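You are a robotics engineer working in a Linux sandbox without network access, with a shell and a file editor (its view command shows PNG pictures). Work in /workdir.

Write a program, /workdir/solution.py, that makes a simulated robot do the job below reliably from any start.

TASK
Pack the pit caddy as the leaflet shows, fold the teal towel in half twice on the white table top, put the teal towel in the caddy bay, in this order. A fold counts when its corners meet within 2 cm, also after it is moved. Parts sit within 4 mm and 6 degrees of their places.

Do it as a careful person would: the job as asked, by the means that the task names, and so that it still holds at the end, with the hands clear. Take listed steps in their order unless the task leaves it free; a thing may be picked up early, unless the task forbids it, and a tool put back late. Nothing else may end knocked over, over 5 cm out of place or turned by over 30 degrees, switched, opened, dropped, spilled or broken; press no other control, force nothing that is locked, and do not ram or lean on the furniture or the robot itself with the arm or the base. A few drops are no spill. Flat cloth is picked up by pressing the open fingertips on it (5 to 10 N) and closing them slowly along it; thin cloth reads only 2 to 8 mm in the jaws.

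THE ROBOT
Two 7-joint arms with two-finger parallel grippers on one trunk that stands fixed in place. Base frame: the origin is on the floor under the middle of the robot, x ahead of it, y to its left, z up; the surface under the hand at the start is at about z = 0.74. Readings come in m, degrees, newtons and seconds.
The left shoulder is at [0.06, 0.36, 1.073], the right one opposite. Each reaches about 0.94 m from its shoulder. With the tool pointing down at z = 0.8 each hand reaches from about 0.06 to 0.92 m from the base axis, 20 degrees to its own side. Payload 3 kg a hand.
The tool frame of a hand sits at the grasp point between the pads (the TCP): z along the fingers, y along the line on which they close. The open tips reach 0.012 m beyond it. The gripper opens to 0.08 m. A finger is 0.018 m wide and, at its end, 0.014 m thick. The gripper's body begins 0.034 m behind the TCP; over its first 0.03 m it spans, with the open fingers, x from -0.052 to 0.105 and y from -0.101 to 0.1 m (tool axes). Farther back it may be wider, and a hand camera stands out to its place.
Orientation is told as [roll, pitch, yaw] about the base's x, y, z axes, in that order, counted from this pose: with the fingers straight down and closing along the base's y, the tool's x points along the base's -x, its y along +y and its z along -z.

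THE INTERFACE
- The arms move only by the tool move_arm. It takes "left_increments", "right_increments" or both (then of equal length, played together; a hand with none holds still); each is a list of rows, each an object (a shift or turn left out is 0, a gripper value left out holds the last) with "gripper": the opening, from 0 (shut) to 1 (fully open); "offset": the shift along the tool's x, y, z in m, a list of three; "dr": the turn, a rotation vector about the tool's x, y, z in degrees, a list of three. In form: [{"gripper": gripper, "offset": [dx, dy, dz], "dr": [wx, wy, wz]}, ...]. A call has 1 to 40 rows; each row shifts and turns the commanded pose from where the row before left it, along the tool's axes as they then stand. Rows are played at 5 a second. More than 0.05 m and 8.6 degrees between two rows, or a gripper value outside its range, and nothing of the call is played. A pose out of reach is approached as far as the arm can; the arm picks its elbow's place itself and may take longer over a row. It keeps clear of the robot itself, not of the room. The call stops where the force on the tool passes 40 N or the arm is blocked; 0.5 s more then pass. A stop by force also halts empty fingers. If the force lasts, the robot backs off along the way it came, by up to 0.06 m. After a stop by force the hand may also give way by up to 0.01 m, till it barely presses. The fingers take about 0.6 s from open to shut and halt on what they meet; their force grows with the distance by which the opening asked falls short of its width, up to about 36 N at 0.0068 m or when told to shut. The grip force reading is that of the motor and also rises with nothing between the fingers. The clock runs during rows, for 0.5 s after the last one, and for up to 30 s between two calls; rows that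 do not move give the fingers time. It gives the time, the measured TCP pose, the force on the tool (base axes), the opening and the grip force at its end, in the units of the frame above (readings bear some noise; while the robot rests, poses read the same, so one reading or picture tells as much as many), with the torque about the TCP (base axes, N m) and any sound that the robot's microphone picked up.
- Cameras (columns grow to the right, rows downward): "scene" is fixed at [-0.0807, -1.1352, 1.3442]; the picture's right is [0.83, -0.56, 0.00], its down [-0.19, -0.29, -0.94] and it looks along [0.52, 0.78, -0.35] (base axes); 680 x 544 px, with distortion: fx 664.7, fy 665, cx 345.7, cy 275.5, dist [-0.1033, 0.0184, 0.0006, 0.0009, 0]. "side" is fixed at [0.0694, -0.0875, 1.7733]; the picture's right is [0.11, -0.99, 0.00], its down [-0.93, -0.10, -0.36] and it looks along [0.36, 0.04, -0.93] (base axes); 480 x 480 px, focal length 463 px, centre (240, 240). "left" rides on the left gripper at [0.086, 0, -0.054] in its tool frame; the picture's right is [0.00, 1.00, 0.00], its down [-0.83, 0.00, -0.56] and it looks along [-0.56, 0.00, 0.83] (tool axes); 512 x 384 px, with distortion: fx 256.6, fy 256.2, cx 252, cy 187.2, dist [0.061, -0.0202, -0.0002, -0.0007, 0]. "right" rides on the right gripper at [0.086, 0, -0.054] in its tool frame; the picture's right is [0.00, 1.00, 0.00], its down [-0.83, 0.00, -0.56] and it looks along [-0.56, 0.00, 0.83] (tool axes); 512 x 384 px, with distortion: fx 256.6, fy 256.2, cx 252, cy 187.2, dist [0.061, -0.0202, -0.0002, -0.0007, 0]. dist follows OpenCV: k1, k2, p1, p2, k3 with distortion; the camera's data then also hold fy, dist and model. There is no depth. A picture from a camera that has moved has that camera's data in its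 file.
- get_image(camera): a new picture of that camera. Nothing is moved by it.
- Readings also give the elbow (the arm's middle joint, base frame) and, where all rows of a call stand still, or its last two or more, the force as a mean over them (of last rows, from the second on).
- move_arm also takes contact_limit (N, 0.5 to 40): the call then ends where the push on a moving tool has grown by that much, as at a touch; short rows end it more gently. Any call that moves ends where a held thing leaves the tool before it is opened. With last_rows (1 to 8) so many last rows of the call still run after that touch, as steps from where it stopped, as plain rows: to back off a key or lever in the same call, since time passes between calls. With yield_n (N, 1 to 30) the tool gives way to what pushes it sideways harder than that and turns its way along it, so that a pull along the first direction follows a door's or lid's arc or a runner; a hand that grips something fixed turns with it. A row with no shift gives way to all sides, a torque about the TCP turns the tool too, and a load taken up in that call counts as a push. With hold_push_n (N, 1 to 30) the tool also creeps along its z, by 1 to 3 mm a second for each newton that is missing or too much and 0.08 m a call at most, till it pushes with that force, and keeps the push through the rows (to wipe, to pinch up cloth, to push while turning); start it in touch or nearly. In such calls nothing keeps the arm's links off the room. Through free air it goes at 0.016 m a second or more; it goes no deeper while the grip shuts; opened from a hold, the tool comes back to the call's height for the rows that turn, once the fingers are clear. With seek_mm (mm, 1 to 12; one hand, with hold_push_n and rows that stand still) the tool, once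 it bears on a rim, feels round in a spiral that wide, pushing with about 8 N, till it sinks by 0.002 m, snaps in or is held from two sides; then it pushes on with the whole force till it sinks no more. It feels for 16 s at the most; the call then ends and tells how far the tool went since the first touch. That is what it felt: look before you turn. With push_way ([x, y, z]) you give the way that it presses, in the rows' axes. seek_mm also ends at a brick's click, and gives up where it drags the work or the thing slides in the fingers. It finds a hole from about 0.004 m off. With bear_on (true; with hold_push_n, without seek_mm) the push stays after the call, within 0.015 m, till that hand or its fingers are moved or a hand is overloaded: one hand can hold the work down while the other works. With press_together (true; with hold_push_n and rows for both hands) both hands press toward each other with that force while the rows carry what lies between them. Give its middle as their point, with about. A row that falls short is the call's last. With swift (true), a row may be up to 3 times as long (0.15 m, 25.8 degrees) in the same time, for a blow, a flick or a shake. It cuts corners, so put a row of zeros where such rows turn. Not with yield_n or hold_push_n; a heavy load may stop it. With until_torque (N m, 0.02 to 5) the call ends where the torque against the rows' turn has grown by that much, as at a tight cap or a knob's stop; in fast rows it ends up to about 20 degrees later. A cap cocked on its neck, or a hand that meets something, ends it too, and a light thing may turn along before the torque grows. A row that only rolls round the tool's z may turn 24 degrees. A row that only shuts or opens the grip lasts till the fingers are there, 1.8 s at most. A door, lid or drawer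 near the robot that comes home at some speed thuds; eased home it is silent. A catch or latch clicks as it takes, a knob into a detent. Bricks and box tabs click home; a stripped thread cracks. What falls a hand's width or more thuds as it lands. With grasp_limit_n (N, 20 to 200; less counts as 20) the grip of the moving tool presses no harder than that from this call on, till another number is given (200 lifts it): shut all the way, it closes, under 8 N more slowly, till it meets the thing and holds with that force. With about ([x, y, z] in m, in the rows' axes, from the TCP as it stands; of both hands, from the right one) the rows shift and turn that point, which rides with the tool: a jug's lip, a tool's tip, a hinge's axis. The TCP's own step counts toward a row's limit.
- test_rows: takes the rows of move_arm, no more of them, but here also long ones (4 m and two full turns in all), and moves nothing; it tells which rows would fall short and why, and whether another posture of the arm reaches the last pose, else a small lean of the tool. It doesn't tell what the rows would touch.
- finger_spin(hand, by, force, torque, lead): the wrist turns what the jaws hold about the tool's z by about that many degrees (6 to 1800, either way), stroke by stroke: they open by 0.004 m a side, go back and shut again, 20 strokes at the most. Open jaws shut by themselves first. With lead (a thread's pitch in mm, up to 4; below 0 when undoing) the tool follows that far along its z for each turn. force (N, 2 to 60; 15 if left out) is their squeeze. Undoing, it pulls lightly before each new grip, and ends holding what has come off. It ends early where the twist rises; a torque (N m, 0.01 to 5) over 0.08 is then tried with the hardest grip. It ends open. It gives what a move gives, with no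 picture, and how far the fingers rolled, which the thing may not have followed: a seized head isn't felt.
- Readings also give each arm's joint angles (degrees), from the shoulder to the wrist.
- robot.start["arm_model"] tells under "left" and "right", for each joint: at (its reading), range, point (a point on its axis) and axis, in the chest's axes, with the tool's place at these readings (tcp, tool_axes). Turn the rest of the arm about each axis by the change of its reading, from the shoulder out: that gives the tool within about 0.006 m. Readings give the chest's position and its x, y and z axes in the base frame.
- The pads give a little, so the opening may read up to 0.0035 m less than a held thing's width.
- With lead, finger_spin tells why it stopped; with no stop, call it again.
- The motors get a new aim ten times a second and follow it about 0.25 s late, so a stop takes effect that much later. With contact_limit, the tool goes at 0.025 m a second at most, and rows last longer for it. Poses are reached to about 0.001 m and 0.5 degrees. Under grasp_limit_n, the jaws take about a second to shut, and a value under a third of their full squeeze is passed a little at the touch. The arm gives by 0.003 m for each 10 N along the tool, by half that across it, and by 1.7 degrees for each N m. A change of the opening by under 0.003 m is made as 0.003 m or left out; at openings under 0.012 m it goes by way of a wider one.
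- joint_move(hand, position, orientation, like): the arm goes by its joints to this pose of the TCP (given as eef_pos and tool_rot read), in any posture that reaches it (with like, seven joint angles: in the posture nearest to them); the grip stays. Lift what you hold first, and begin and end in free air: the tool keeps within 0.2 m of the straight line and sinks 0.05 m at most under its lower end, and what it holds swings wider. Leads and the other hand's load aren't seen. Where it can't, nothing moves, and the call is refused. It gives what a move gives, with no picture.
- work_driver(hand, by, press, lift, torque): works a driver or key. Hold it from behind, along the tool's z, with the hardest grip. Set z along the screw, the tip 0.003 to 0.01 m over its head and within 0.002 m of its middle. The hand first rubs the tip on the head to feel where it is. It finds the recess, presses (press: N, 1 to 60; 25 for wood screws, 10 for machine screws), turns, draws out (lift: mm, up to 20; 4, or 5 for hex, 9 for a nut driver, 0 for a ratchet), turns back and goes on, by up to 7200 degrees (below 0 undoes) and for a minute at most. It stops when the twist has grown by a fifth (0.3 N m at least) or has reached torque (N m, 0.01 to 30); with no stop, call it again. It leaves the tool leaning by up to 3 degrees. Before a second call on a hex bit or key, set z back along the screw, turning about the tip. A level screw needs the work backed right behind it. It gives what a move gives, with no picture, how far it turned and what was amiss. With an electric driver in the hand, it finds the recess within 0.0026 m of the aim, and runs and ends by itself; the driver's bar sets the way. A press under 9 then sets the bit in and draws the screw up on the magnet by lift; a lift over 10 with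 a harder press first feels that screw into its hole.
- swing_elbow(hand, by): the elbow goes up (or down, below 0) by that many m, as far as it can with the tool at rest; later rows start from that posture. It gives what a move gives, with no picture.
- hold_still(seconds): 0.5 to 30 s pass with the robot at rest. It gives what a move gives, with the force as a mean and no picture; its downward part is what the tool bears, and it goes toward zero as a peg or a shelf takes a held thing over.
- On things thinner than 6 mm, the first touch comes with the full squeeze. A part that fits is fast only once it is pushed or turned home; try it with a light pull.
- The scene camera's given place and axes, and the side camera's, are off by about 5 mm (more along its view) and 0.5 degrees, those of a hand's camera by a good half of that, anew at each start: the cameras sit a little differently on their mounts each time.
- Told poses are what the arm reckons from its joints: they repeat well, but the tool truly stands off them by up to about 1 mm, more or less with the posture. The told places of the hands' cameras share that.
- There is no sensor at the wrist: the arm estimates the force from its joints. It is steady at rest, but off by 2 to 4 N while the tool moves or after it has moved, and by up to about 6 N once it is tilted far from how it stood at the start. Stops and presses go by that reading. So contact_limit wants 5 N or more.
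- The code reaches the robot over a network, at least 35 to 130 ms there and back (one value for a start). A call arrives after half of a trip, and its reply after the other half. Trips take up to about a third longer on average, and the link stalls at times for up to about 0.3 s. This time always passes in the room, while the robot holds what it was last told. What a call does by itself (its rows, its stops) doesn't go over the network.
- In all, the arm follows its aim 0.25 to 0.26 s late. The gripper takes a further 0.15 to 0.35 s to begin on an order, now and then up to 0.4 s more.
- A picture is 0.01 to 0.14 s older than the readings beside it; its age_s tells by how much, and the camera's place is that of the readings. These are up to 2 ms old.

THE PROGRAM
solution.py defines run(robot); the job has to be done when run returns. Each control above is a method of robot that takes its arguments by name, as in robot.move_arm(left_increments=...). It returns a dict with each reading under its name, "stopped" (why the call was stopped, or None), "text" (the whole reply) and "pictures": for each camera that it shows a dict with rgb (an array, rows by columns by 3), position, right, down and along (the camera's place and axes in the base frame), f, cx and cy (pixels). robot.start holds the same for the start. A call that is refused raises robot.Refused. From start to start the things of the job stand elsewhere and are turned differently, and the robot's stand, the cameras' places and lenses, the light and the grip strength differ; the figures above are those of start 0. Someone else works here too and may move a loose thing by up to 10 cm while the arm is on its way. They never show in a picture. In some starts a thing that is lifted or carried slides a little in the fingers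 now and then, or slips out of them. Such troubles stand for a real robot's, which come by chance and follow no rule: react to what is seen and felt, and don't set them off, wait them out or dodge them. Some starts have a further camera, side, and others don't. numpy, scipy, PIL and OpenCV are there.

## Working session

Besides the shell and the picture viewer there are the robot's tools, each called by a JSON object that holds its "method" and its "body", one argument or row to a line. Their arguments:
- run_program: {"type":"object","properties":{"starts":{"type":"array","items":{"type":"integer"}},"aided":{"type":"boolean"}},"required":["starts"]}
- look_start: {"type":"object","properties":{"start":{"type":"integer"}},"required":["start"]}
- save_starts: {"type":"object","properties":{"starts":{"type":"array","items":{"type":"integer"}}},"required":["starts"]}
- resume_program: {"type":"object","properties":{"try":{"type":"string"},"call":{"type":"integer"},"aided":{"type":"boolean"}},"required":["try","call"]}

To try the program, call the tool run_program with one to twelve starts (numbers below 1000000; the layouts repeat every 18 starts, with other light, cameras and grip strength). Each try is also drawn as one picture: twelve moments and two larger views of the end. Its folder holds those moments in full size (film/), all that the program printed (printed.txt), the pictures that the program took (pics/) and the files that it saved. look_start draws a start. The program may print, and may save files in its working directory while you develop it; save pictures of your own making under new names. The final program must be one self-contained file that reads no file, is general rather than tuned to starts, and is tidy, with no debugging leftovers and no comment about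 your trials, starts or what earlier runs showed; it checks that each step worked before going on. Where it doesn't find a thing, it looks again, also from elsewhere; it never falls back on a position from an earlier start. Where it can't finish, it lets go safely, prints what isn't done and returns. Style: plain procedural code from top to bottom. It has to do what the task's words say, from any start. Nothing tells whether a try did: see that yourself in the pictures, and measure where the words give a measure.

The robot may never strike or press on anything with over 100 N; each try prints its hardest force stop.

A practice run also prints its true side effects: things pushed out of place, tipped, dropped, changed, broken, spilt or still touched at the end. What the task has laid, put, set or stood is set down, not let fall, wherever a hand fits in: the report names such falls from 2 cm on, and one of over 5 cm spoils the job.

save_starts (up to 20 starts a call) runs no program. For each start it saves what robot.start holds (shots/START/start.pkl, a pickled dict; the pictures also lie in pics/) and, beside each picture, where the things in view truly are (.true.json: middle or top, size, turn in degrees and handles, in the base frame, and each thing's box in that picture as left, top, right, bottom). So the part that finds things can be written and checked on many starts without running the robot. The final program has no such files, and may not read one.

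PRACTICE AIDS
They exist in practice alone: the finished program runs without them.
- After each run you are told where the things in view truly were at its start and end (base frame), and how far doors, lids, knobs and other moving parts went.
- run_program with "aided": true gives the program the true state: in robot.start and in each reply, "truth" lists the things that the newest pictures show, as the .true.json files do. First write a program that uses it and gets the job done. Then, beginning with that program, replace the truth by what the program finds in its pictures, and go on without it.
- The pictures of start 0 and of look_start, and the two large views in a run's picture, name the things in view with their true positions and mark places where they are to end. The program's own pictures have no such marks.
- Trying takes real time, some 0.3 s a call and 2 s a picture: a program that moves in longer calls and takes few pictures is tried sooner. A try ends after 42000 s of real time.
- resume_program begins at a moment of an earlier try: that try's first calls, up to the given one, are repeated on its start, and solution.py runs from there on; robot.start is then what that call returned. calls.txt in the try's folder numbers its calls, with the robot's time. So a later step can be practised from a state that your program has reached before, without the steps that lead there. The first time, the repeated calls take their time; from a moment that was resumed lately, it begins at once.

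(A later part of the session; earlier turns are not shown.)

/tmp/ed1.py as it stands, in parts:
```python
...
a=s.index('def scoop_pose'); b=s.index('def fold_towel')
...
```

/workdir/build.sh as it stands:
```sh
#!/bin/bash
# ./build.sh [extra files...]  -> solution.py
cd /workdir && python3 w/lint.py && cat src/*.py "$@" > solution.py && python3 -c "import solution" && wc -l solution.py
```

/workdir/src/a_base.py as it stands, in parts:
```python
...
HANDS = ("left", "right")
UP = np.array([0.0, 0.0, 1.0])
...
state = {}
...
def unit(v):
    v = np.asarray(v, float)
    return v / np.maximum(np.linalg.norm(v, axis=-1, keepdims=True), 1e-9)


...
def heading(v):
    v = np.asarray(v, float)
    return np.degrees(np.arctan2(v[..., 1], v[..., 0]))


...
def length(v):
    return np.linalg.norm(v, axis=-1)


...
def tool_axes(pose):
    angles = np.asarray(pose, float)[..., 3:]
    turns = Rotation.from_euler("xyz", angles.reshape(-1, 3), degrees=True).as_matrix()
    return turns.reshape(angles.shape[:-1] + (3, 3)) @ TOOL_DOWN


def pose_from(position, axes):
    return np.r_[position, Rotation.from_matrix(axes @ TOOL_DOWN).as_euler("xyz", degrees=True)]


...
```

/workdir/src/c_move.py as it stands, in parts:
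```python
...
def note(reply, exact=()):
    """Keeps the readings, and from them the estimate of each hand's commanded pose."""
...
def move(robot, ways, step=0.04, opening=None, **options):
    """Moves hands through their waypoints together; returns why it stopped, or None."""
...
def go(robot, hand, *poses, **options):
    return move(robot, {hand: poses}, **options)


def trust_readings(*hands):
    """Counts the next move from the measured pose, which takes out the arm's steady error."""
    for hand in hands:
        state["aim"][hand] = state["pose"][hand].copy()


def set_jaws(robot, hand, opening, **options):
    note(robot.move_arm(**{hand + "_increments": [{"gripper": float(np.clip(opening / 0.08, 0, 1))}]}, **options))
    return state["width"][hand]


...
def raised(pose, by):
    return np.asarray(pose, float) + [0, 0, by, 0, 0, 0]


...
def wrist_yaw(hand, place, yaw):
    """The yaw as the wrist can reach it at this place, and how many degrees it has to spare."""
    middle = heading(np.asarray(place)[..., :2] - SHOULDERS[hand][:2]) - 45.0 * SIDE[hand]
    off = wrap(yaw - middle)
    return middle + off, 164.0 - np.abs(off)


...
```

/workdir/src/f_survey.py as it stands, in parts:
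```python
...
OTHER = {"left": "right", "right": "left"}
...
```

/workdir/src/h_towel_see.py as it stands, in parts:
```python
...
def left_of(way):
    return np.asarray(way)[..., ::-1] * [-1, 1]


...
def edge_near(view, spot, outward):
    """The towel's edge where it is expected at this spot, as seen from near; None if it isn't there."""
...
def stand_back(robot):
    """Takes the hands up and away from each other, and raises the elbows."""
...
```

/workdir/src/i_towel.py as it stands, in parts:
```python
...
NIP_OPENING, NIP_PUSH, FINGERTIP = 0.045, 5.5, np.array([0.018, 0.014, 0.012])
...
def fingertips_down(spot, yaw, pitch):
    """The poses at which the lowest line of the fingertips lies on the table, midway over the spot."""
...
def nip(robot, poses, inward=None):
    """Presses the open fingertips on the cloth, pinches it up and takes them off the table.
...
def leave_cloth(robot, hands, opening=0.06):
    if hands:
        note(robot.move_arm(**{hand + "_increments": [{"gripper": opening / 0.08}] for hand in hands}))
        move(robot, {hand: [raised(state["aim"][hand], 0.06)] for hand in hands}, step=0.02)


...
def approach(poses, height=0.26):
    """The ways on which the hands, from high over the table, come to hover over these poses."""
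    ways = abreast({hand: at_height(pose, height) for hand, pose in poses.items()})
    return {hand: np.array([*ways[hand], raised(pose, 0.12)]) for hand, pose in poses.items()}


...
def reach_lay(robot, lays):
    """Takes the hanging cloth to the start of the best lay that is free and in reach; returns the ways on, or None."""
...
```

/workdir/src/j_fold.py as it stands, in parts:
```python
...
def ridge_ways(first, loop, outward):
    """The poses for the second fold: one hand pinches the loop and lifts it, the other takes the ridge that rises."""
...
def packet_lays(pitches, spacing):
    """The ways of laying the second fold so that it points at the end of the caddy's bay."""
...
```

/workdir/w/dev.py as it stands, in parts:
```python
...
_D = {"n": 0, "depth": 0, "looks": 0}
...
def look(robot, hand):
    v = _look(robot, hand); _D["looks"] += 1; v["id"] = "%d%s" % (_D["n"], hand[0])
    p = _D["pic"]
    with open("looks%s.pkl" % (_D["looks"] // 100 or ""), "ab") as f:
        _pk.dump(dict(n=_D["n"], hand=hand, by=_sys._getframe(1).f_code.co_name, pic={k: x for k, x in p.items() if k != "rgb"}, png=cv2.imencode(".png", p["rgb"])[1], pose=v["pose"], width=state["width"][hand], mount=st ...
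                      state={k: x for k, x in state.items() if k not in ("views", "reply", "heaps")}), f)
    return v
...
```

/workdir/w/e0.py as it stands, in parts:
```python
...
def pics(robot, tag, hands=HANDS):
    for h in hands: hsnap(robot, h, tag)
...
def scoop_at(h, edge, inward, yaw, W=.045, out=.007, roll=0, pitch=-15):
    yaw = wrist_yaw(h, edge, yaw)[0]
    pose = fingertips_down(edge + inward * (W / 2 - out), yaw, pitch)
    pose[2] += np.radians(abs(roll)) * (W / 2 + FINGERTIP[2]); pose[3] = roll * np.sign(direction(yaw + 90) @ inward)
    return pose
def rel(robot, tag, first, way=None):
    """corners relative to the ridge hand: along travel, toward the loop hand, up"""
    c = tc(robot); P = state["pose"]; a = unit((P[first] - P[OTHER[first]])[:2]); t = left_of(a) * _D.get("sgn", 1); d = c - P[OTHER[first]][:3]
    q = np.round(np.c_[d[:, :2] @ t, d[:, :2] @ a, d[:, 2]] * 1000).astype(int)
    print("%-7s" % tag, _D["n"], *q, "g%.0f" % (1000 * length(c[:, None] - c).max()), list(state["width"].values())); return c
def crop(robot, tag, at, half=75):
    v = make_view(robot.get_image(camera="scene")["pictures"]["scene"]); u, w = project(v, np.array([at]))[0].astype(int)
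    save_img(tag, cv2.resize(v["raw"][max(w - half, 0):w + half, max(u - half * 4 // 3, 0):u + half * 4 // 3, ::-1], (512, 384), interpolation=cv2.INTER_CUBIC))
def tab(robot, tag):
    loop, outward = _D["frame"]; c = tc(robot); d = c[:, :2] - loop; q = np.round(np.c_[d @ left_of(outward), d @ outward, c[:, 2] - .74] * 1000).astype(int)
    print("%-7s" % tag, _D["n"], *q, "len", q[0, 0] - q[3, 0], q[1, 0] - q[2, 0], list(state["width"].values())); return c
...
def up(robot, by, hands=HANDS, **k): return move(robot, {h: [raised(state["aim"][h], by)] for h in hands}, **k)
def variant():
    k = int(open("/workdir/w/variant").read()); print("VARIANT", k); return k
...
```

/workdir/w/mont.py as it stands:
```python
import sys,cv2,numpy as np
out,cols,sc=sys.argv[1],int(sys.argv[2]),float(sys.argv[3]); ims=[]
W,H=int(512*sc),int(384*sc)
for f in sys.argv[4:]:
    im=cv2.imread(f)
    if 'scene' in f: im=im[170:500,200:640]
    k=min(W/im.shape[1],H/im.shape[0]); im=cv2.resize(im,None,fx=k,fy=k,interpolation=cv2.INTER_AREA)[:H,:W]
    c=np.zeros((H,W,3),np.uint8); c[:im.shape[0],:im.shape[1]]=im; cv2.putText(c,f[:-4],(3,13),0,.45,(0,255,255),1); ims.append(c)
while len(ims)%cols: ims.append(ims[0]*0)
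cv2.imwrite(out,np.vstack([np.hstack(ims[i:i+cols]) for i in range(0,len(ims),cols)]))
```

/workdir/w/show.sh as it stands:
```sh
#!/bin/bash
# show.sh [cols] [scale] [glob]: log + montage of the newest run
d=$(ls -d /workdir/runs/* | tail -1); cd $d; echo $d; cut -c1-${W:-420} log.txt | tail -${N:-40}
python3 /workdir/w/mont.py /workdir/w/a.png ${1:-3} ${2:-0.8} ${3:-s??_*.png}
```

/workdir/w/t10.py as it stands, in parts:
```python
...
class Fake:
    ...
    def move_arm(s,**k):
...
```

{"method": "resume_program", "body": {
  "try": "074_start27",
  "call": 560,
  "aided": true
}}

```text
start 27: the program ran to its end; ended at 894 s after 38 calls; force stops 0; side effects: pit towel is still touched; picture: runs/089_start27/film.png
truly, at the start (base frame, m): white dish wheel middle [0.271, 0.147, 0.752], turned -86.0 degrees; white dish wheel middle [0.394, 0.13, 0.752], turned -109.0 degrees; white dish wheel middle [0.595, 0.062, 0.752], turned -1.0 degrees; white dish wheel middle [0.485, 0.068, 0.752], turned -14.0 degrees; red oil bottle middle [0.324, 0.05, 0.784], turned 107.0 degrees; yellow oil bottle middle [0.343, -0.082, 0.784], turned -135.0 degrees; green oil bottle middle [0.599, 0.227, 0.784], turned -31.0 degrees; purple oil bottle middle [0.398, 0.052, 0.784], turned -70.0 degrees; short race pack middle [0.519, -0.044, 0.788], turned -52.0 degrees; short race pack middle [0.424, -0.026, 0.788], turned -128.0 degrees; teal towel middle [0.687, -0.143, 0.761], its own corners [[0.659, -0.113, 0.741], [0.605, -0.196, 0.743], [0.79, -0.18, 0.741], [0.752, -0.027, 0.754]], 25% lying open; white table top top [0.55, -0.1, 0.74], turned -90.0 degrees; caddy bay top [0.358, 0.33, 0.744], turned -90.0 degrees; pit caddy middle [0.41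, 0.33, 0.799], turned -90.0 degrees; leaflet middle [0.736, 0.327, 0.873], turned -90.0 degrees
truly, at the end (base frame, m): white dish wheel middle [0.503, 0.417, 0.806], turned -85.0 degrees; white dish wheel middle [0.503, 0.418, 0.831], turned 103.0 degrees; white dish wheel middle [0.503, 0.418, 0.781], turned 159.0 degrees; white dish wheel middle [0.503, 0.418, 0.756], turned -143.0 degrees; red oil bottle middle [0.477, 0.358, 0.788], turned 37.0 degrees; yellow oil bottle middle [0.529, 0.358, 0.788], turned 171.0 degrees; green oil bottle middle [0.478, 0.228, 0.788], turned -1.0 degrees; purple oil bottle middle [0.529, 0.228, 0.788], turned -104.0 degrees; short race pack middle [0.503, 0.272, 0.792], turned -90.0 degrees; short race pack middle [0.503, 0.314, 0.792], turned -90.0 degrees; teal towel middle [0.388, -0.085, 0.886], its own corners [[0.416, -0.122, 0.787], [0.425, -0.123, 0.792], [0.349, -0.027, 0.784], [0.356, -0.029, 0.781]], 14% lying open; white table top top [0.55, -0.1, 0.74], turned -90.0 degrees; caddy bay top [0.357, 0.33, 0.744], turned -90.0 degrees; yellow club t-shirt middle [0.425, -0.458, 0.776], its own corners (two of the hem, then the upper outer ends) [[0.346, -0.458, 0.742], [0.417, -0.447, 0.742], [0.472, -0.55, 0.741], [0.37, -0.375, 0.741]], the middle of its top edge [0.506, -0.47, 0.745], 19% lying open; pit caddy middle [0.409, 0.33, 0.799], turned -90.0 degrees
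VARIANT 1
strip   7 [ 199 -117    1] [ 196 -122    1] [-195 -121   10] [-196 -118    1] len 395 391 [0.0297, 0.03]
pinch   16 [ 198 -115    1] [ 196 -121    1] [-194 -121   11] [-197 -117    1] len 395 390 [0.0022, 0.0801]
h45     20 [ 197 -110    1] [ 194 -116    1] [-191 -114   11] [-194 -111    1] len 391 385 [0.002, 0.0801]
h85     23 [181 -82   1] [178 -89   1] [-178  -94    7] [-180  -90    1] len 361 356 [0.002, 0.0801]
h125    26 [147 -58   1] [145 -65   1] [-145  -70    8] [-147  -66    1] len 294 290 [0.0022, 0.0801]
h160    29 [ 98 -42   1] [101 -52   1] [-121  -52    6] [-119  -49    1] len 217 222 [0.0022, 0.0801]
h200    32 [ 49 -38   8] [ 53 -47  13] [-53  12   4] [-52   5   1] len 101 106 [0.0022, 0.0801]
h240    35 [ 48 -36  46] [ 51 -44  52] [-61   4  44] [-58  -3  40] len 106 112 [0.0022, 0.0801]
```

```bash
cd /workdir; N=0 w/show.sh 5 0.62; python3 -c "
import cv2,numpy as np
cv2.imwrite('w/a.png',np.vstack([cv2.imread('w/b.png'),cv2.imread('w/a.png')]))"
```

```text
/workdir/runs/089_start27
```

View /workdir/w/a.png

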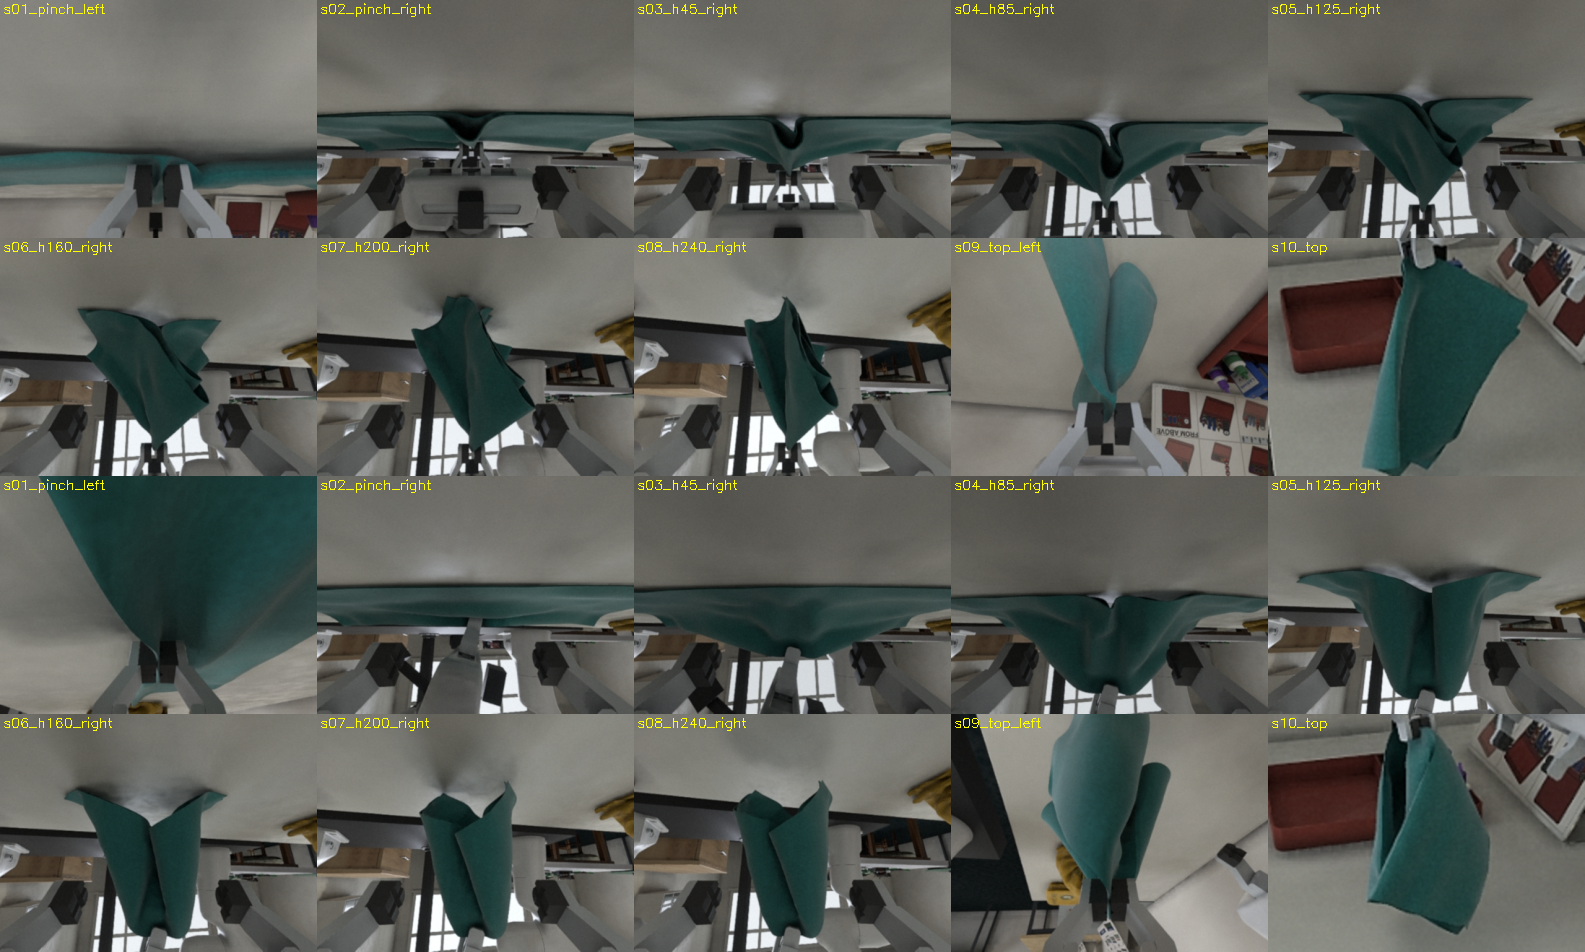

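```bash
cd /workdir
cat > w/e1.py <<'E'
CKPT = 174
def experiment(robot):
    k = variant(); P0, P1, OUT, W, H, TIPS = [(8, 12, -.003, .035, .1, .035), (-15, 5, .001, .07, .08, .035)][k]
    loop, outward, first = np.array([0.3575, -0.086]), np.array([-0.9767, -0.2148]), "left"; second = OTHER[first]; _D["frame"] = loop, outward
    out = np.r_[outward, 0, 0, 0, 0]
    stand_back(robot); ways = ridge_ways(first, loop, outward)
    move(robot, approach({h: raised(w[0], 0 if h == first else -.1) for h, w in ways.items()}, .17), opening=W)
    loop = edge_near(look(robot, first), loop, outward); _D["frame"] = loop, outward; tab(robot, "strip")
    pinch = fingertips_down(loop + OUT * outward, wrist_yaw(first, loop, heading(-outward))[0], P0)
    take = raised(fingertips_down(loop - .108 * outward, wrist_yaw(second, loop, heading(outward))[0], -42), TIPS)
    go(robot, second, raised(take, .01) - .06 * out, opening=.08)
    if k == 1:
        sc = scoop_at(first, loop, -outward, heading(-outward) - 90, .03, .0095, 4); go(robot, first, raised(sc, .06), opening=.03)
        nip(robot, {first: sc}, -outward); up(robot, .04, [first], step=.01); up(robot, -.02, [first], step=.01); leave_cloth(robot, [first], .03); tab(robot, "scooped"); go(robot, first, raised(pinch, .05), opening=W); pics(robot, "scooped")
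    nip(robot, {first: pinch}); tab(robot, "pinch"); pics(robot, "pinch", [second])
    for h in (.03, H):
        r = go(robot, first, pinch + [0, 0, h, 0, P1 - P0, 0], step=.01); tab(robot, "h%.0f %s" % (h * 1000, r or ""))
    pics(robot, "ridge", [second])
    print(go(robot, second, take, step=.02)); pics(robot, "at", [second])
    note(robot.move_arm(**{second + "_increments": [{"gripper": p} for p in (.7, .45, .2, 0)]})); tab(robot, "grip"); pics(robot, "grip", [second])
    pivot, pose = state["aim"][first], state["aim"][second]
    tilt = Rotation.from_rotvec(np.r_[left_of(outward), 0] * 24, degrees=True).as_matrix()
    level = pose_from(pivot[:3] + tilt @ (pose[:3] - pivot[:3]), tilt @ tool_axes(pose)); level[5] = pose[5]
    print(move(robot, {first: [pivot + [0, 0, .13, 0, -24, 0]], second: [raised(level, 0.13)]}, step=0.015), pivot.round(3), level.round(3))
    aims = state["aim"]; rel(robot, "hang", first); pics(robot, "hang", [second])
    w = reach_lay(robot, packet_lays([[aims[hand][4]] for hand in HANDS], length((aims["left"] - aims["right"])[:2]))); rel(robot, "start", first)
    move(robot, w, step=.014); crop(robot, "sweep", state["aim"][first][:3] - [0, .06, .04])
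    leave_cloth(robot, HANDS); rel(robot, "left", first); pics(robot, "left", [second])
E
echo 0 > w/variant; ./build.sh w/dev.py w/exp.py w/e0.py w/e1.py | tail -1
```

```text
2508 solution.py
```

{"method": "resume_program", "body": {
  "try": "074_start27",
  "call": 560,
  "aided": true
}}

```text
start 27: the program ran to its end; ended at 913 s after 41 calls; force stops 0; side effects: none; picture: runs/090_start27/film.png
truly, at the start (base frame, m): white dish wheel middle [0.271, 0.147, 0.752], turned -86.0 degrees; white dish wheel middle [0.394, 0.13, 0.752], turned -109.0 degrees; white dish wheel middle [0.595, 0.062, 0.752], turned -1.0 degrees; white dish wheel middle [0.485, 0.068, 0.752], turned -14.0 degrees; red oil bottle middle [0.324, 0.05, 0.784], turned 107.0 degrees; yellow oil bottle middle [0.343, -0.082, 0.784], turned -135.0 degrees; green oil bottle middle [0.599, 0.227, 0.784], turned -31.0 degrees; purple oil bottle middle [0.398, 0.052, 0.784], turned -70.0 degrees; short race pack middle [0.519, -0.044, 0.788], turned -52.0 degrees; short race pack middle [0.424, -0.026, 0.788], turned -128.0 degrees; teal towel middle [0.687, -0.143, 0.761], its own corners [[0.659, -0.113, 0.741], [0.605, -0.196, 0.743], [0.79, -0.18, 0.741], [0.752, -0.027, 0.754]], 25% lying open; white table top top [0.55, -0.1, 0.74], turned -90.0 degrees; caddy bay top [0.358, 0.33, 0.744], turned -90.0 degrees; pit caddy middle [0.41, 0.33, 0.799], turned -90.0 degrees; leaflet middle [0.736, 0.327, 0.873], turned -90.0 degrees
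truly, at the end (base frame, m): white dish wheel middle [0.503, 0.417, 0.806], turned -85.0 degrees; white dish wheel middle [0.503, 0.418, 0.831], turned 103.0 degrees; white dish wheel middle [0.503, 0.418, 0.781], turned 159.0 degrees; white dish wheel middle [0.503, 0.418, 0.756], turned -143.0 degrees; red oil bottle middle [0.477, 0.358, 0.788], turned 37.0 degrees; yellow oil bottle middle [0.529, 0.358, 0.788], turned 171.0 degrees; green oil bottle middle [0.478, 0.228, 0.788], turned -1.0 degrees; purple oil bottle middle [0.529, 0.228, 0.788], turned -104.0 degrees; short race pack middle [0.503, 0.272, 0.792], turned -90.0 degrees; short race pack middle [0.503, 0.314, 0.792], turned -90.0 degrees; teal towel middle [0.367, -0.057, 0.745], its own corners [[0.415, -0.168, 0.741], [0.422, -0.154, 0.742], [0.421, -0.146, 0.741], [0.406, -0.164, 0.741]], 27% lying open; white table top top [0.55, -0.1, 0.74], turned -90.0 degrees; caddy bay top [0.357, 0.33, 0.744], turned -90.0 degrees; pit caddy middle [0.409, 0.33, 0.799], turned -90.0 degrees; leaflet middle [0.736, 0.327, 0.873], turned -90.0 degrees
VARIANT 0
strip   7 [ 199 -117    1] [ 196 -122    1] [-195 -121   10] [-196 -118    1] len 395 391 [0.0347, 0.035]
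pinch   14 [ 197 -109    1] [ 189 -114    2] [-186 -111    9] [-194 -109    2] len 391 375 [0.0084, 0.0801]
h30     17 [ 195 -108    1] [ 188 -113    2] [-184 -110   10] [-193 -109    2] len 388 372 [0.0084, 0.0801]
h100    19 [164 -86   1] [155 -90   2] [-151  -96   10] [-161  -96    3] len 325 306 [0.0017, 0.0801]
None
grip    25 [162 -85   1] [153 -89   2] [-151  -96   10] [-161  -95    3] len 323 304 [0.0017, 0.0034]
None [ 0.362 -0.085  0.853  0.205 12.137 12.333] [  0.489  -0.057   0.842   0.071 -18.158 192.401]
hang    29 [  -2   11 -207] [   2    4 -191] [ -22    4 -186] [  -9    9 -206] g30 [0.0017, 0.0034]
start   34 [   9   -5 -207] [   6  -13 -189] [ -25  -14 -186] [ -14   -9 -204] g41 [0.0017, 0.0034]
left    40 [180 -12 -88] [165 -17 -87] [157 -14 -88] [177  -3 -88] g23 [0.0596, 0.0605]
```

```bash
cd /workdir; N=0 w/show.sh 5 0.62; cp w/a.png w/b.png; echo 1 > w/variant
```

```text
/workdir/runs/090_start27
```

{"method": "resume_program", "body": {
  "try": "074_start27",
  "call": 560,
  "aided": true
}}

```text
start 27: the program ran to its end; ended at 932 s after 53 calls; force stops 0; side effects: none; picture: runs/091_start27/film.png
truly, at the start (base frame, m): white dish wheel middle [0.271, 0.147, 0.752], turned -86.0 degrees; white dish wheel middle [0.394, 0.13, 0.752], turned -109.0 degrees; white dish wheel middle [0.595, 0.062, 0.752], turned -1.0 degrees; white dish wheel middle [0.485, 0.068, 0.752], turned -14.0 degrees; red oil bottle middle [0.324, 0.05, 0.784], turned 107.0 degrees; yellow oil bottle middle [0.343, -0.082, 0.784], turned -135.0 degrees; green oil bottle middle [0.599, 0.227, 0.784], turned -31.0 degrees; purple oil bottle middle [0.398, 0.052, 0.784], turned -70.0 degrees; short race pack middle [0.519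, -0.044, 0.788], turned -52.0 degrees; short race pack middle [0.424, -0.026, 0.788], turned -128.0 degrees; teal towel middle [0.687, -0.143, 0.761], its own corners [[0.659, -0.113, 0.741], [0.605, -0.196, 0.743], [0.79, -0.18, 0.741], [0.752, -0.027, 0.754]], 25% lying open; white table top top [0.55, -0.1, 0.74], turned -90.0 degrees; caddy bay top [0.358, 0.33, 0.744], turned -90.0 degrees; pit caddy middle [0.41, 0.33, 0.799], turned -90.0 degrees; leaflet middle [0.736, 0.327, 0.873], turned -90.0 degrees
truly, at the end (base frame, m): white dish wheel middle [0.503, 0.417, 0.806], turned -85.0 degrees; white dish wheel middle [0.503, 0.418, 0.831], turned 103.0 degrees; white dish wheel middle [0.503, 0.418, 0.781], turned 159.0 degrees; white dish wheel middle [0.503, 0.418, 0.756], turned -143.0 degrees; red oil bottle middle [0.477, 0.358, 0.788], turned 37.0 degrees; yellow oil bottle middle [0.529, 0.358, 0.788], turned 171.0 degrees; green oil bottle middle [0.478, 0.228, 0.788], turned -1.0 degrees; purple oil bottle middle [0.529, 0.228, 0.788], turned -104.0 degrees; short race pack middle [0.503, 0.272, 0.792], turned -90.0 degrees; short race pack middle [0.503, 0.314, 0.792], turned -90.0 degrees; teal towel middle [0.359, -0.038, 0.744], its own corners [[0.434, -0.136, 0.741], [0.433, -0.132, 0.743], [0.379, -0.139, 0.741], [0.363, -0.153, 0.742]], 30% lying open; white table top top [0.55, -0.1, 0.74], turned -90.0 degrees; caddy bay top [0.357, 0.33, 0.744], turned -90.0 degrees; pit caddy middle [0.409, 0.33, 0.799], turned -90.0 degrees; leaflet middle [0.736, 0.327, 0.873], turned -90.0 degrees
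VARIANT 1
strip   7 [ 199 -117    1] [ 196 -122    1] [-195 -121   10] [-196 -118    1] len 395 391 [0.07, 0.07]
scooped 20 [ 197 -109    1] [ 193 -115    1] [-191 -115   11] [-194 -113    1] len 391 384 [0.0302, 0.0801]
pinch   29 [188 -90   1] [182 -93   2] [-177  -90   10] [-184  -92    2] len 372 359 [0.0034, 0.0801]
h30     32 [182 -91   1] [175 -95   2] [-170  -90   10] [-176  -91    3] len 358 345 [0.0034, 0.0801]
h80     34 [157 -85   1] [150 -88   2] [-144  -80   10] [-150  -81    2] len 307 294 [0.0034, 0.0801]
None
grip    39 [142 -92   1] [136 -94   2] [-143  -80   10] [-149  -81    2] len 291 279 [0.0034, 0.0042]
None [ 0.371 -0.083  0.834  0.     4.942 12.459] [  0.482  -0.059   0.836  -0.001 -18.024 192.402]
hang    42 [  -2  -19 -176] [   3  -20 -166] [ -23   31 -191] [  -9   41 -202] g72 [0.0034, 0.0042]
start   47 [  -4  -15 -176] [   0  -15 -167] [ -17   37 -190] [  -3   48 -202] g73 [0.0034, 0.0042]
left    52 [146 -35 -86] [142 -33 -84] [158  19 -86] [174  32 -85] g73 [0.0596, 0.0594]
```

```bash
cd /workdir; N=0 w/show.sh 5 0.62; python3 -c "
import cv2,numpy as np
cv2.imwrite('w/a.png',np.vstack([cv2.imread('w/b.png'),cv2.imread('w/a.png')]))"
```

```text
/workdir/runs/091_start27
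```

View /workdir/w/a.png

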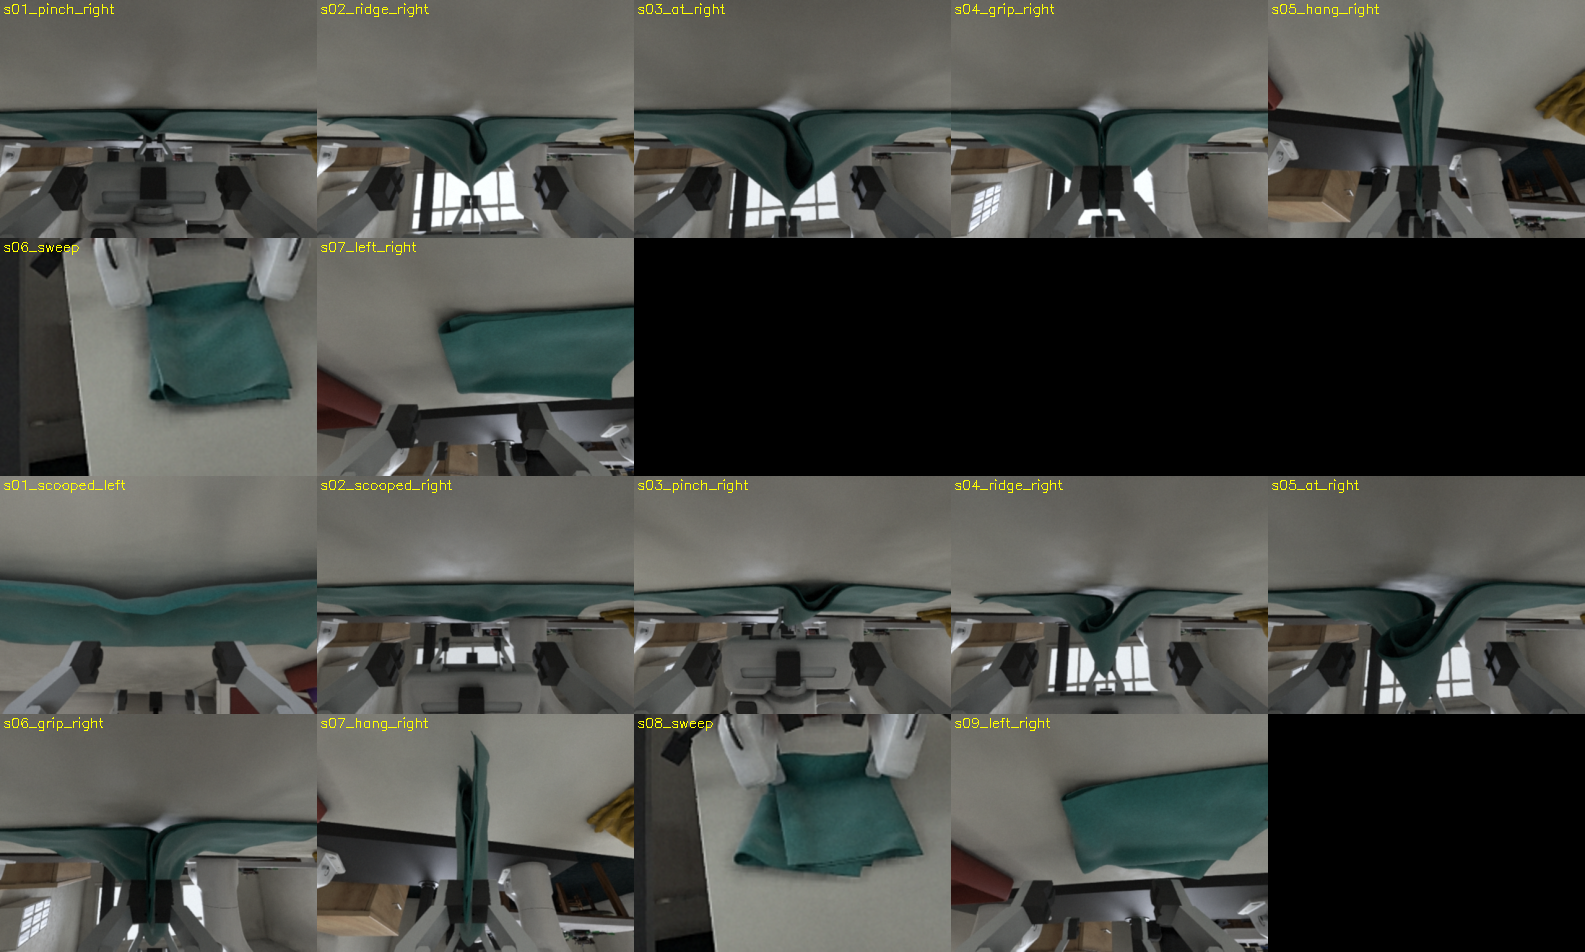

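```bash
cd /workdir
cat >> w/e0.py <<'E'
def clamp_nip(robot, first, poses, W):
    move(robot, {h: [raised(p, .03)] for h, p in poses.items()}, step=.03); trust_readings(*HANDS)
    print(move(robot, {h: [raised(p, .005)] for h, p in poses.items()}, contact_limit=8))
    n = int(np.ceil(W / .005 - .1)); rows = [{}] * 3 + [{"gripper": float(w / .08)} for w in np.linspace(W, 0, n + 1)[1:]] + [{}]
    down = unit(sum(-UP @ tool_axes(p) for p in poses.values()))
    r = robot.move_arm(**{first + "_increments": rows, OTHER[first] + "_increments": [{}] * len(rows)}, hold_push_n=NIP_PUSH, push_way=down.tolist(), grasp_limit_n=200); note(r, exact=HANDS); print(r["stopped"])
def level_and_lay(robot, first, outward, slope, back):
    second = OTHER[first]; pivot, pose = state["aim"][first], state["aim"][second]
    tilt = Rotation.from_rotvec(np.r_[left_of(outward), 0] * slope, degrees=True).as_matrix()
    level = pose_from(pivot[:3] + tilt @ (pose[:3] - pivot[:3]), tilt @ tool_axes(pose)); level[5] = pose[5]
    print(move(robot, {first: [pivot + [0, 0, .14, 0, back, 0]], second: [raised(level, 0.14)]}, step=0.015), pivot.round(3), level.round(3))
    aims = state["aim"]; rel(robot, "hang", first); pics(robot, "hang", [second])
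    w = reach_lay(robot, packet_lays([[aims[hand][4]] for hand in HANDS], length((aims["left"] - aims["right"])[:2]))); rel(robot, "start", first)
    move(robot, w, step=.014); crop(robot, "sweep", state["aim"][first][:3] - [0, .06, .04])
    leave_cloth(robot, HANDS); rel(robot, "left", first); pics(robot, "left", [second])
E
cat > w/e1.py <<'E'
CKPT = 174
def experiment(robot):
    k = variant(); P0, P1, OUT, W, H, TIPS = [(-15, -8, .004, .045, .085, .042), (-15, -8, .003, .07, .075, .042)][k]
    loop, outward, first = np.array([0.3575, -0.086]), np.array([-0.9767, -0.2148]), "left"; second = OTHER[first]; _D["frame"] = loop, outward
    out = np.r_[outward, 0, 0, 0, 0]
    stand_back(robot); ways = ridge_ways(first, loop, outward)
    move(robot, approach({h: raised(w[0], 0 if h == first else -.1) for h, w in ways.items()}, .17), opening=W); set_jaws(robot, second, .08)
    loop = edge_near(look(robot, first), loop, outward); _D["frame"] = loop, outward; tab(robot, "strip")
    pinch = fingertips_down(loop + OUT * outward, wrist_yaw(first, loop, heading(-outward))[0], P0)
    yaw = wrist_yaw(second, loop, heading(outward))[0]
    hem = edge_near(look(robot, second), loop - .135 * outward, -outward); print(length(hem - loop))
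    take = raised(fingertips_down(loop - .108 * outward, yaw, -35), TIPS)
    clamp_nip(robot, first, {first: pinch, second: fingertips_down(hem + .006 * outward, yaw, -26)}, W); tab(robot, "pinch"); pics(robot, "pinch")
    go(robot, first, pinch + [0, 0, .02, 0, P1 - P0, 0], step=.01); tab(robot, "h20"); pics(robot, "h20", [second])
    go(robot, second, raised(state["aim"][second], .02), raised(take, .01) - .05 * out, step=.015); tab(robot, "free"); pics(robot, "free", [second])
    go(robot, first, pinch + [0, 0, H, 0, P1 - P0, 0], step=.01); tab(robot, "ridge")
    print(go(robot, second, take, step=.02)); pics(robot, "at", [second])
    note(robot.move_arm(**{second + "_increments": [{"gripper": p} for p in (.7, .45, .2, 0)]})); tab(robot, "grip"); pics(robot, "grip", [second])
    level_and_lay(robot, first, outward, 17, -12)
E
echo 0 > w/variant; ./build.sh w/dev.py w/exp.py w/e0.py w/e1.py | tail -1
```

```text
2514 solution.py
```

{"method": "resume_program", "body": {
  "try": "074_start27",
  "call": 560,
  "aided": true
}}

```text
start 27: the program ran to its end; ended at 909 s after 41 calls; force stops 0; side effects: none; picture: runs/092_start27/film.png
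truly, at the start (base frame, m): white dish wheel middle [0.271, 0.147, 0.752], turned -86.0 degrees; white dish wheel middle [0.394, 0.13, 0.752], turned -109.0 degrees; white dish wheel middle [0.595, 0.062, 0.752], turned -1.0 degrees; white dish wheel middle [0.485, 0.068, 0.752], turned -14.0 degrees; red oil bottle middle [0.324, 0.05, 0.784], turned 107.0 degrees; yellow oil bottle middle [0.343, -0.082, 0.784], turned -135.0 degrees; green oil bottle middle [0.599, 0.227, 0.784], turned -31.0 degrees; purple oil bottle middle [0.398, 0.052, 0.784], turned -70.0 degrees; short race pack middle [0.519, -0.044, 0.788], turned -52.0 degrees; short race pack middle [0.424, -0.026, 0.788], turned -128.0 degrees; teal towel middle [0.687, -0.143, 0.761], its own corners [[0.659, -0.113, 0.741], [0.605, -0.196, 0.743], [0.79, -0.18, 0.741], [0.752, -0.027, 0.754]], 25% lying open; white table top top [0.55, -0.1, 0.74], turned -90.0 degrees; caddy bay top [0.358, 0.33, 0.744], turned -90.0 degrees; pit caddy middle [0.41, 0.33, 0.799], turned -90.0 degrees; leaflet middle [0.736, 0.327, 0.873], turned -90.0 degrees
truly, at the end (base frame, m): white dish wheel middle [0.503, 0.417, 0.806], turned -85.0 degrees; white dish wheel middle [0.503, 0.418, 0.831], turned 103.0 degrees; white dish wheel middle [0.503, 0.418, 0.781], turned 159.0 degrees; white dish wheel middle [0.503, 0.418, 0.756], turned -143.0 degrees; red oil bottle middle [0.477, 0.358, 0.788], turned 37.0 degrees; yellow oil bottle middle [0.529, 0.358, 0.788], turned 171.0 degrees; green oil bottle middle [0.478, 0.228, 0.788], turned -1.0 degrees; purple oil bottle middle [0.529, 0.228, 0.788], turned -104.0 degrees; short race pack middle [0.503, 0.272, 0.792], turned -90.0 degrees; short race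 pack middle [0.503, 0.314, 0.792], turned -90.0 degrees; teal towel middle [0.314, -0.071, 0.749], its own corners [[0.251, -0.161, 0.741], [0.397, -0.163, 0.742], [0.396, -0.162, 0.741], [0.25, -0.121, 0.741]], 32% lying open; white table top top [0.55, -0.1, 0.74], turned -90.0 degrees; caddy bay top [0.357, 0.33, 0.744], turned -90.0 degrees; pit caddy middle [0.409, 0.33, 0.799], turned -90.0 degrees; leaflet middle [0.736, 0.327, 0.873], turned -90.0 degrees
VARIANT 0
strip   8 [ 199 -117    1] [ 196 -122    1] [-195 -121   10] [-196 -118    1] len 395 391 [0.0451, 0.0801]
0.13050534582300644
None
None
pinch   13 [ 196 -103    1] [ 192 -108    1] [-186 -105   11] [-194 -105    3] len 390 378 [0.0025, 0.0798]
h20     17 [ 195 -102    1] [ 191 -107    1] [-186 -104   11] [-194 -105    3] len 389 377 [0.0022, 0.0798]
free    20 [ 195 -102    1] [ 189 -106    1] [-185 -104   11] [-193 -105    3] len 388 374 [0.0022, 0.0801]
ridge   23 [168 -87   1] [162 -93   1] [-154  -97   11] [-164  -99    3] len 332 316 [0.0022, 0.0801]
None
grip    27 [168 -87   1] [162 -93   1] [-154  -97   11] [-164  -99    3] len 332 316 [0.0022, 0.0022]
None [ 0.368 -0.084  0.839  0.116 -8.    12.401] [  0.479  -0.059   0.83   -0.003 -17.849 192.252]
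hang    30 [   6   95 -228] [  12   28 -195] [ -13   33 -194] [ -29  139 -227] g122 [0.0022, 0.0022]
start   35 [ -43  100 -210] [   4   12 -194] [ -14   13 -194] [ -71  133 -210] g143 [0.0022, 0.0022]
left    40 [201 141 -87] [178  -3 -86] [177  -2 -87] [161 149 -87] g153 [0.0596, 0.0602]
```

```bash
cd /workdir; N=0 w/show.sh 5 0.62; cp w/a.png w/b.png; echo 1 > w/variant
```

```text
/workdir/runs/092_start27
```

{"method": "resume_program", "body": {
  "try": "074_start27",
  "call": 560,
  "aided": true
}}

```text
start 27: the program ran to its end; ended at 907 s after 41 calls; force stops 0; side effects: none; picture: runs/093_start27/film.png
truly, at the start (base frame, m): white dish wheel middle [0.271, 0.147, 0.752], turned -86.0 degrees; white dish wheel middle [0.394, 0.13, 0.752], turned -109.0 degrees; white dish wheel middle [0.595, 0.062, 0.752], turned -1.0 degrees; white dish wheel middle [0.485, 0.068, 0.752], turned -14.0 degrees; red oil bottle middle [0.324, 0.05, 0.784], turned 107.0 degrees; yellow oil bottle middle [0.343, -0.082, 0.784], turned -135.0 degrees; green oil bottle middle [0.599, 0.227, 0.784], turned -31.0 degrees; purple oil bottle middle [0.398, 0.052, 0.784], turned -70.0 degrees; short race pack middle [0.519, -0.044, 0.788], turned -52.0 degrees; short race pack middle [0.424, -0.026, 0.788], turned -128.0 degrees; teal towel middle [0.687, -0.143, 0.761], its own corners [[0.659, -0.113, 0.741], [0.605, -0.196, 0.743], [0.79, -0.18, 0.741], [0.752, -0.027, 0.754]], 25% lying open; white table top top [0.55, -0.1, 0.74], turned -90.0 degrees; caddy bay top [0.358, 0.33, 0.744], turned -90.0 degrees; pit caddy middle [0.41, 0.33, 0.799], turned -90.0 degrees; leaflet middle [0.736, 0.327, 0.873], turned -90.0 degrees
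truly, at the end (base frame, m): white dish wheel middle [0.503, 0.417, 0.806], turned -85.0 degrees; white dish wheel middle [0.503, 0.418, 0.831], turned 103.0 degrees; white dish wheel middle [0.503, 0.418, 0.781], turned 159.0 degrees; white dish wheel middle [0.503, 0.418, 0.756], turned -143.0 degrees; red oil bottle middle [0.477, 0.358, 0.788], turned 37.0 degrees; yellow oil bottle middle [0.529, 0.358, 0.788], turned 171.0 degrees; green oil bottle middle [0.478, 0.228, 0.788], turned -1.0 degrees; purple oil bottle middle [0.529, 0.228, 0.788], turned -104.0 degrees; short race pack middle [0.503, 0.272, 0.792], turned -90.0 degrees; short race pack middle [0.503, 0.314, 0.792], turned -90.0 degrees; teal towel middle [0.357, -0.051, 0.745], its own corners [[0.385, -0.162, 0.742], [0.401, -0.152, 0.741], [0.408, -0.146, 0.741], [0.39, -0.163, 0.741]], 27% lying open; white table top top [0.55, -0.1, 0.74], turned -90.0 degrees; caddy bay top [0.357, 0.33, 0.744], turned -90.0 degrees; pit caddy middle [0.409, 0.33, 0.799], turned -90.0 degrees; leaflet middle [0.736, 0.327, 0.873], turned -90.0 degrees
VARIANT 1
strip   8 [ 199 -117    1] [ 196 -122    1] [-195 -121   10] [-196 -118    1] len 395 391 [0.07, 0.0801]
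0.13050534582300644
None
None
pinch   13 [191 -86   1] [186 -91   1] [-186  -99   12] [-193  -99    3] len 384 372 [0.0034, 0.0798]
h20     17 [189 -86   1] [184 -90   1] [-186  -98   12] [-193  -99    3] len 382 370 [0.0031, 0.0798]
free    20 [189 -86   1] [184 -90   1] [-186  -99   11] [-193  -99    3] len 382 370 [0.0031, 0.0801]
ridge   23 [165 -75   1] [160 -79   1] [-165  -94   11] [-172  -95    3] len 337 325 [0.0031, 0.0801]
None
grip    27 [162 -74   1] [156 -80   1] [-153 -101   10] [-165  -97    3] len 327 309 [0.0031, 0.0034]
None [ 0.37  -0.083  0.829 -0.102 -7.898 12.426] [  0.477  -0.06    0.829   0.113 -17.974 192.302]
hang    30 [  -3   29 -206] [  -9   14 -190] [ -24    3 -186] [ -14   13 -205] g39 [0.0031, 0.0034]
start   35 [   2   25 -205] [  -2   12 -189] [ -23    2 -185] [  -7    9 -204] g40 [0.0031, 0.0034]
left    40 [180   7 -86] [167  -7 -87] [160 -13 -87] [180   2 -87] g28 [0.0596, 0.0605]
```

```bash
cd /workdir; N=0 w/show.sh 5 0.62; python3 -c "
import cv2,numpy as np
cv2.imwrite('w/a.png',np.vstack([cv2.imread('w/b.png'),cv2.imread('w/a.png')]))"
```

```text
/workdir/runs/093_start27
```

View /workdir/w/a.png

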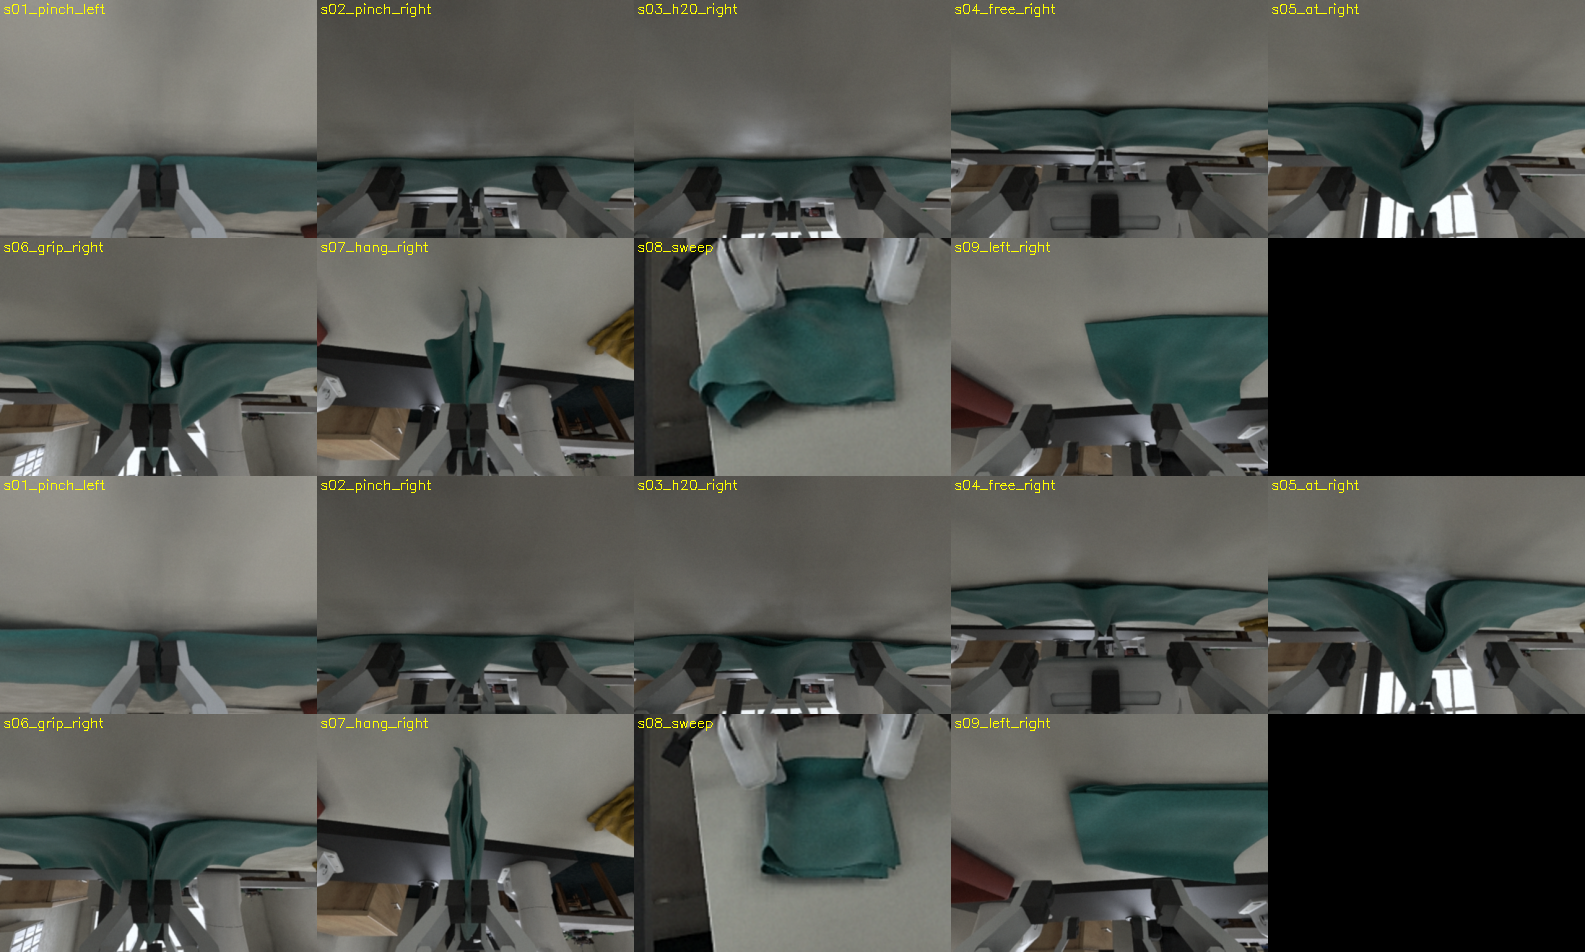

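```bash
cd /workdir
cat > w/e1.py <<'E'
CKPT = 174
def experiment(robot):
    k = variant(); P0, P1, OUT, W, H, TIPS = [(-15, -10, .002, .05, .13, .065), (-15, -10, .002, .05, .095, .04)][k]
    loop, outward, first = np.array([0.3575, -0.086]), np.array([-0.9767, -0.2148]), "left"; second = OTHER[first]; _D["frame"] = loop, outward
    out = np.r_[outward, 0, 0, 0, 0]
    stand_back(robot); ways = ridge_ways(first, loop, outward)
    move(robot, approach({h: raised(w[0], 0 if h == first else -.1) for h, w in ways.items()}, .17), opening=W)
    loop = edge_near(look(robot, first), loop, outward); _D["frame"] = loop, outward; tab(robot, "strip")
    pinch = fingertips_down(loop + OUT * outward, wrist_yaw(first, loop, heading(-outward))[0], P0)
    take = raised(fingertips_down(loop - .1 * outward, wrist_yaw(second, loop, heading(outward))[0], -35), TIPS)
    nip(robot, {first: pinch}); tab(robot, "pinch")
    go(robot, first, pinch + [0, 0, .03, 0, P1 - P0, 0], pinch + [0, 0, H, 0, P1 - P0, 0], step=.01); tab(robot, "ridge")
    print(go(robot, second, raised(take, .02) - .06 * out, take, step=.02, opening=.08)); pics(robot, "at", [second])
    note(robot.move_arm(**{second + "_increments": [{"gripper": p} for p in (.7, .45, .2, 0)]})); tab(robot, "grip"); pics(robot, "grip", [second])
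    if k == 1: up(robot, .04, step=.01); tab(robot, "up")
    set_jaws(robot, second, .009); pics(robot, "loose", [second]); down = -UP * np.cos(.4) + np.r_[outward, 0] * np.sin(.4)
    for d in (.03, .015, .012):
        print(go(robot, second, state["aim"][second] + np.r_[down * d, 0, 0, 0], step=.006)); pics(robot, "down", [second])
    tab(robot, "down"); set_jaws(robot, second, 0); tab(robot, "grip"); crop(robot, "grip", state["aim"][second][:3], 45)
    level_and_lay(robot, first, outward, 22, -15)
E
echo 0 > w/variant; ./build.sh w/dev.py w/exp.py w/e0.py w/e1.py | tail -1
```

```text
2515 solution.py
```

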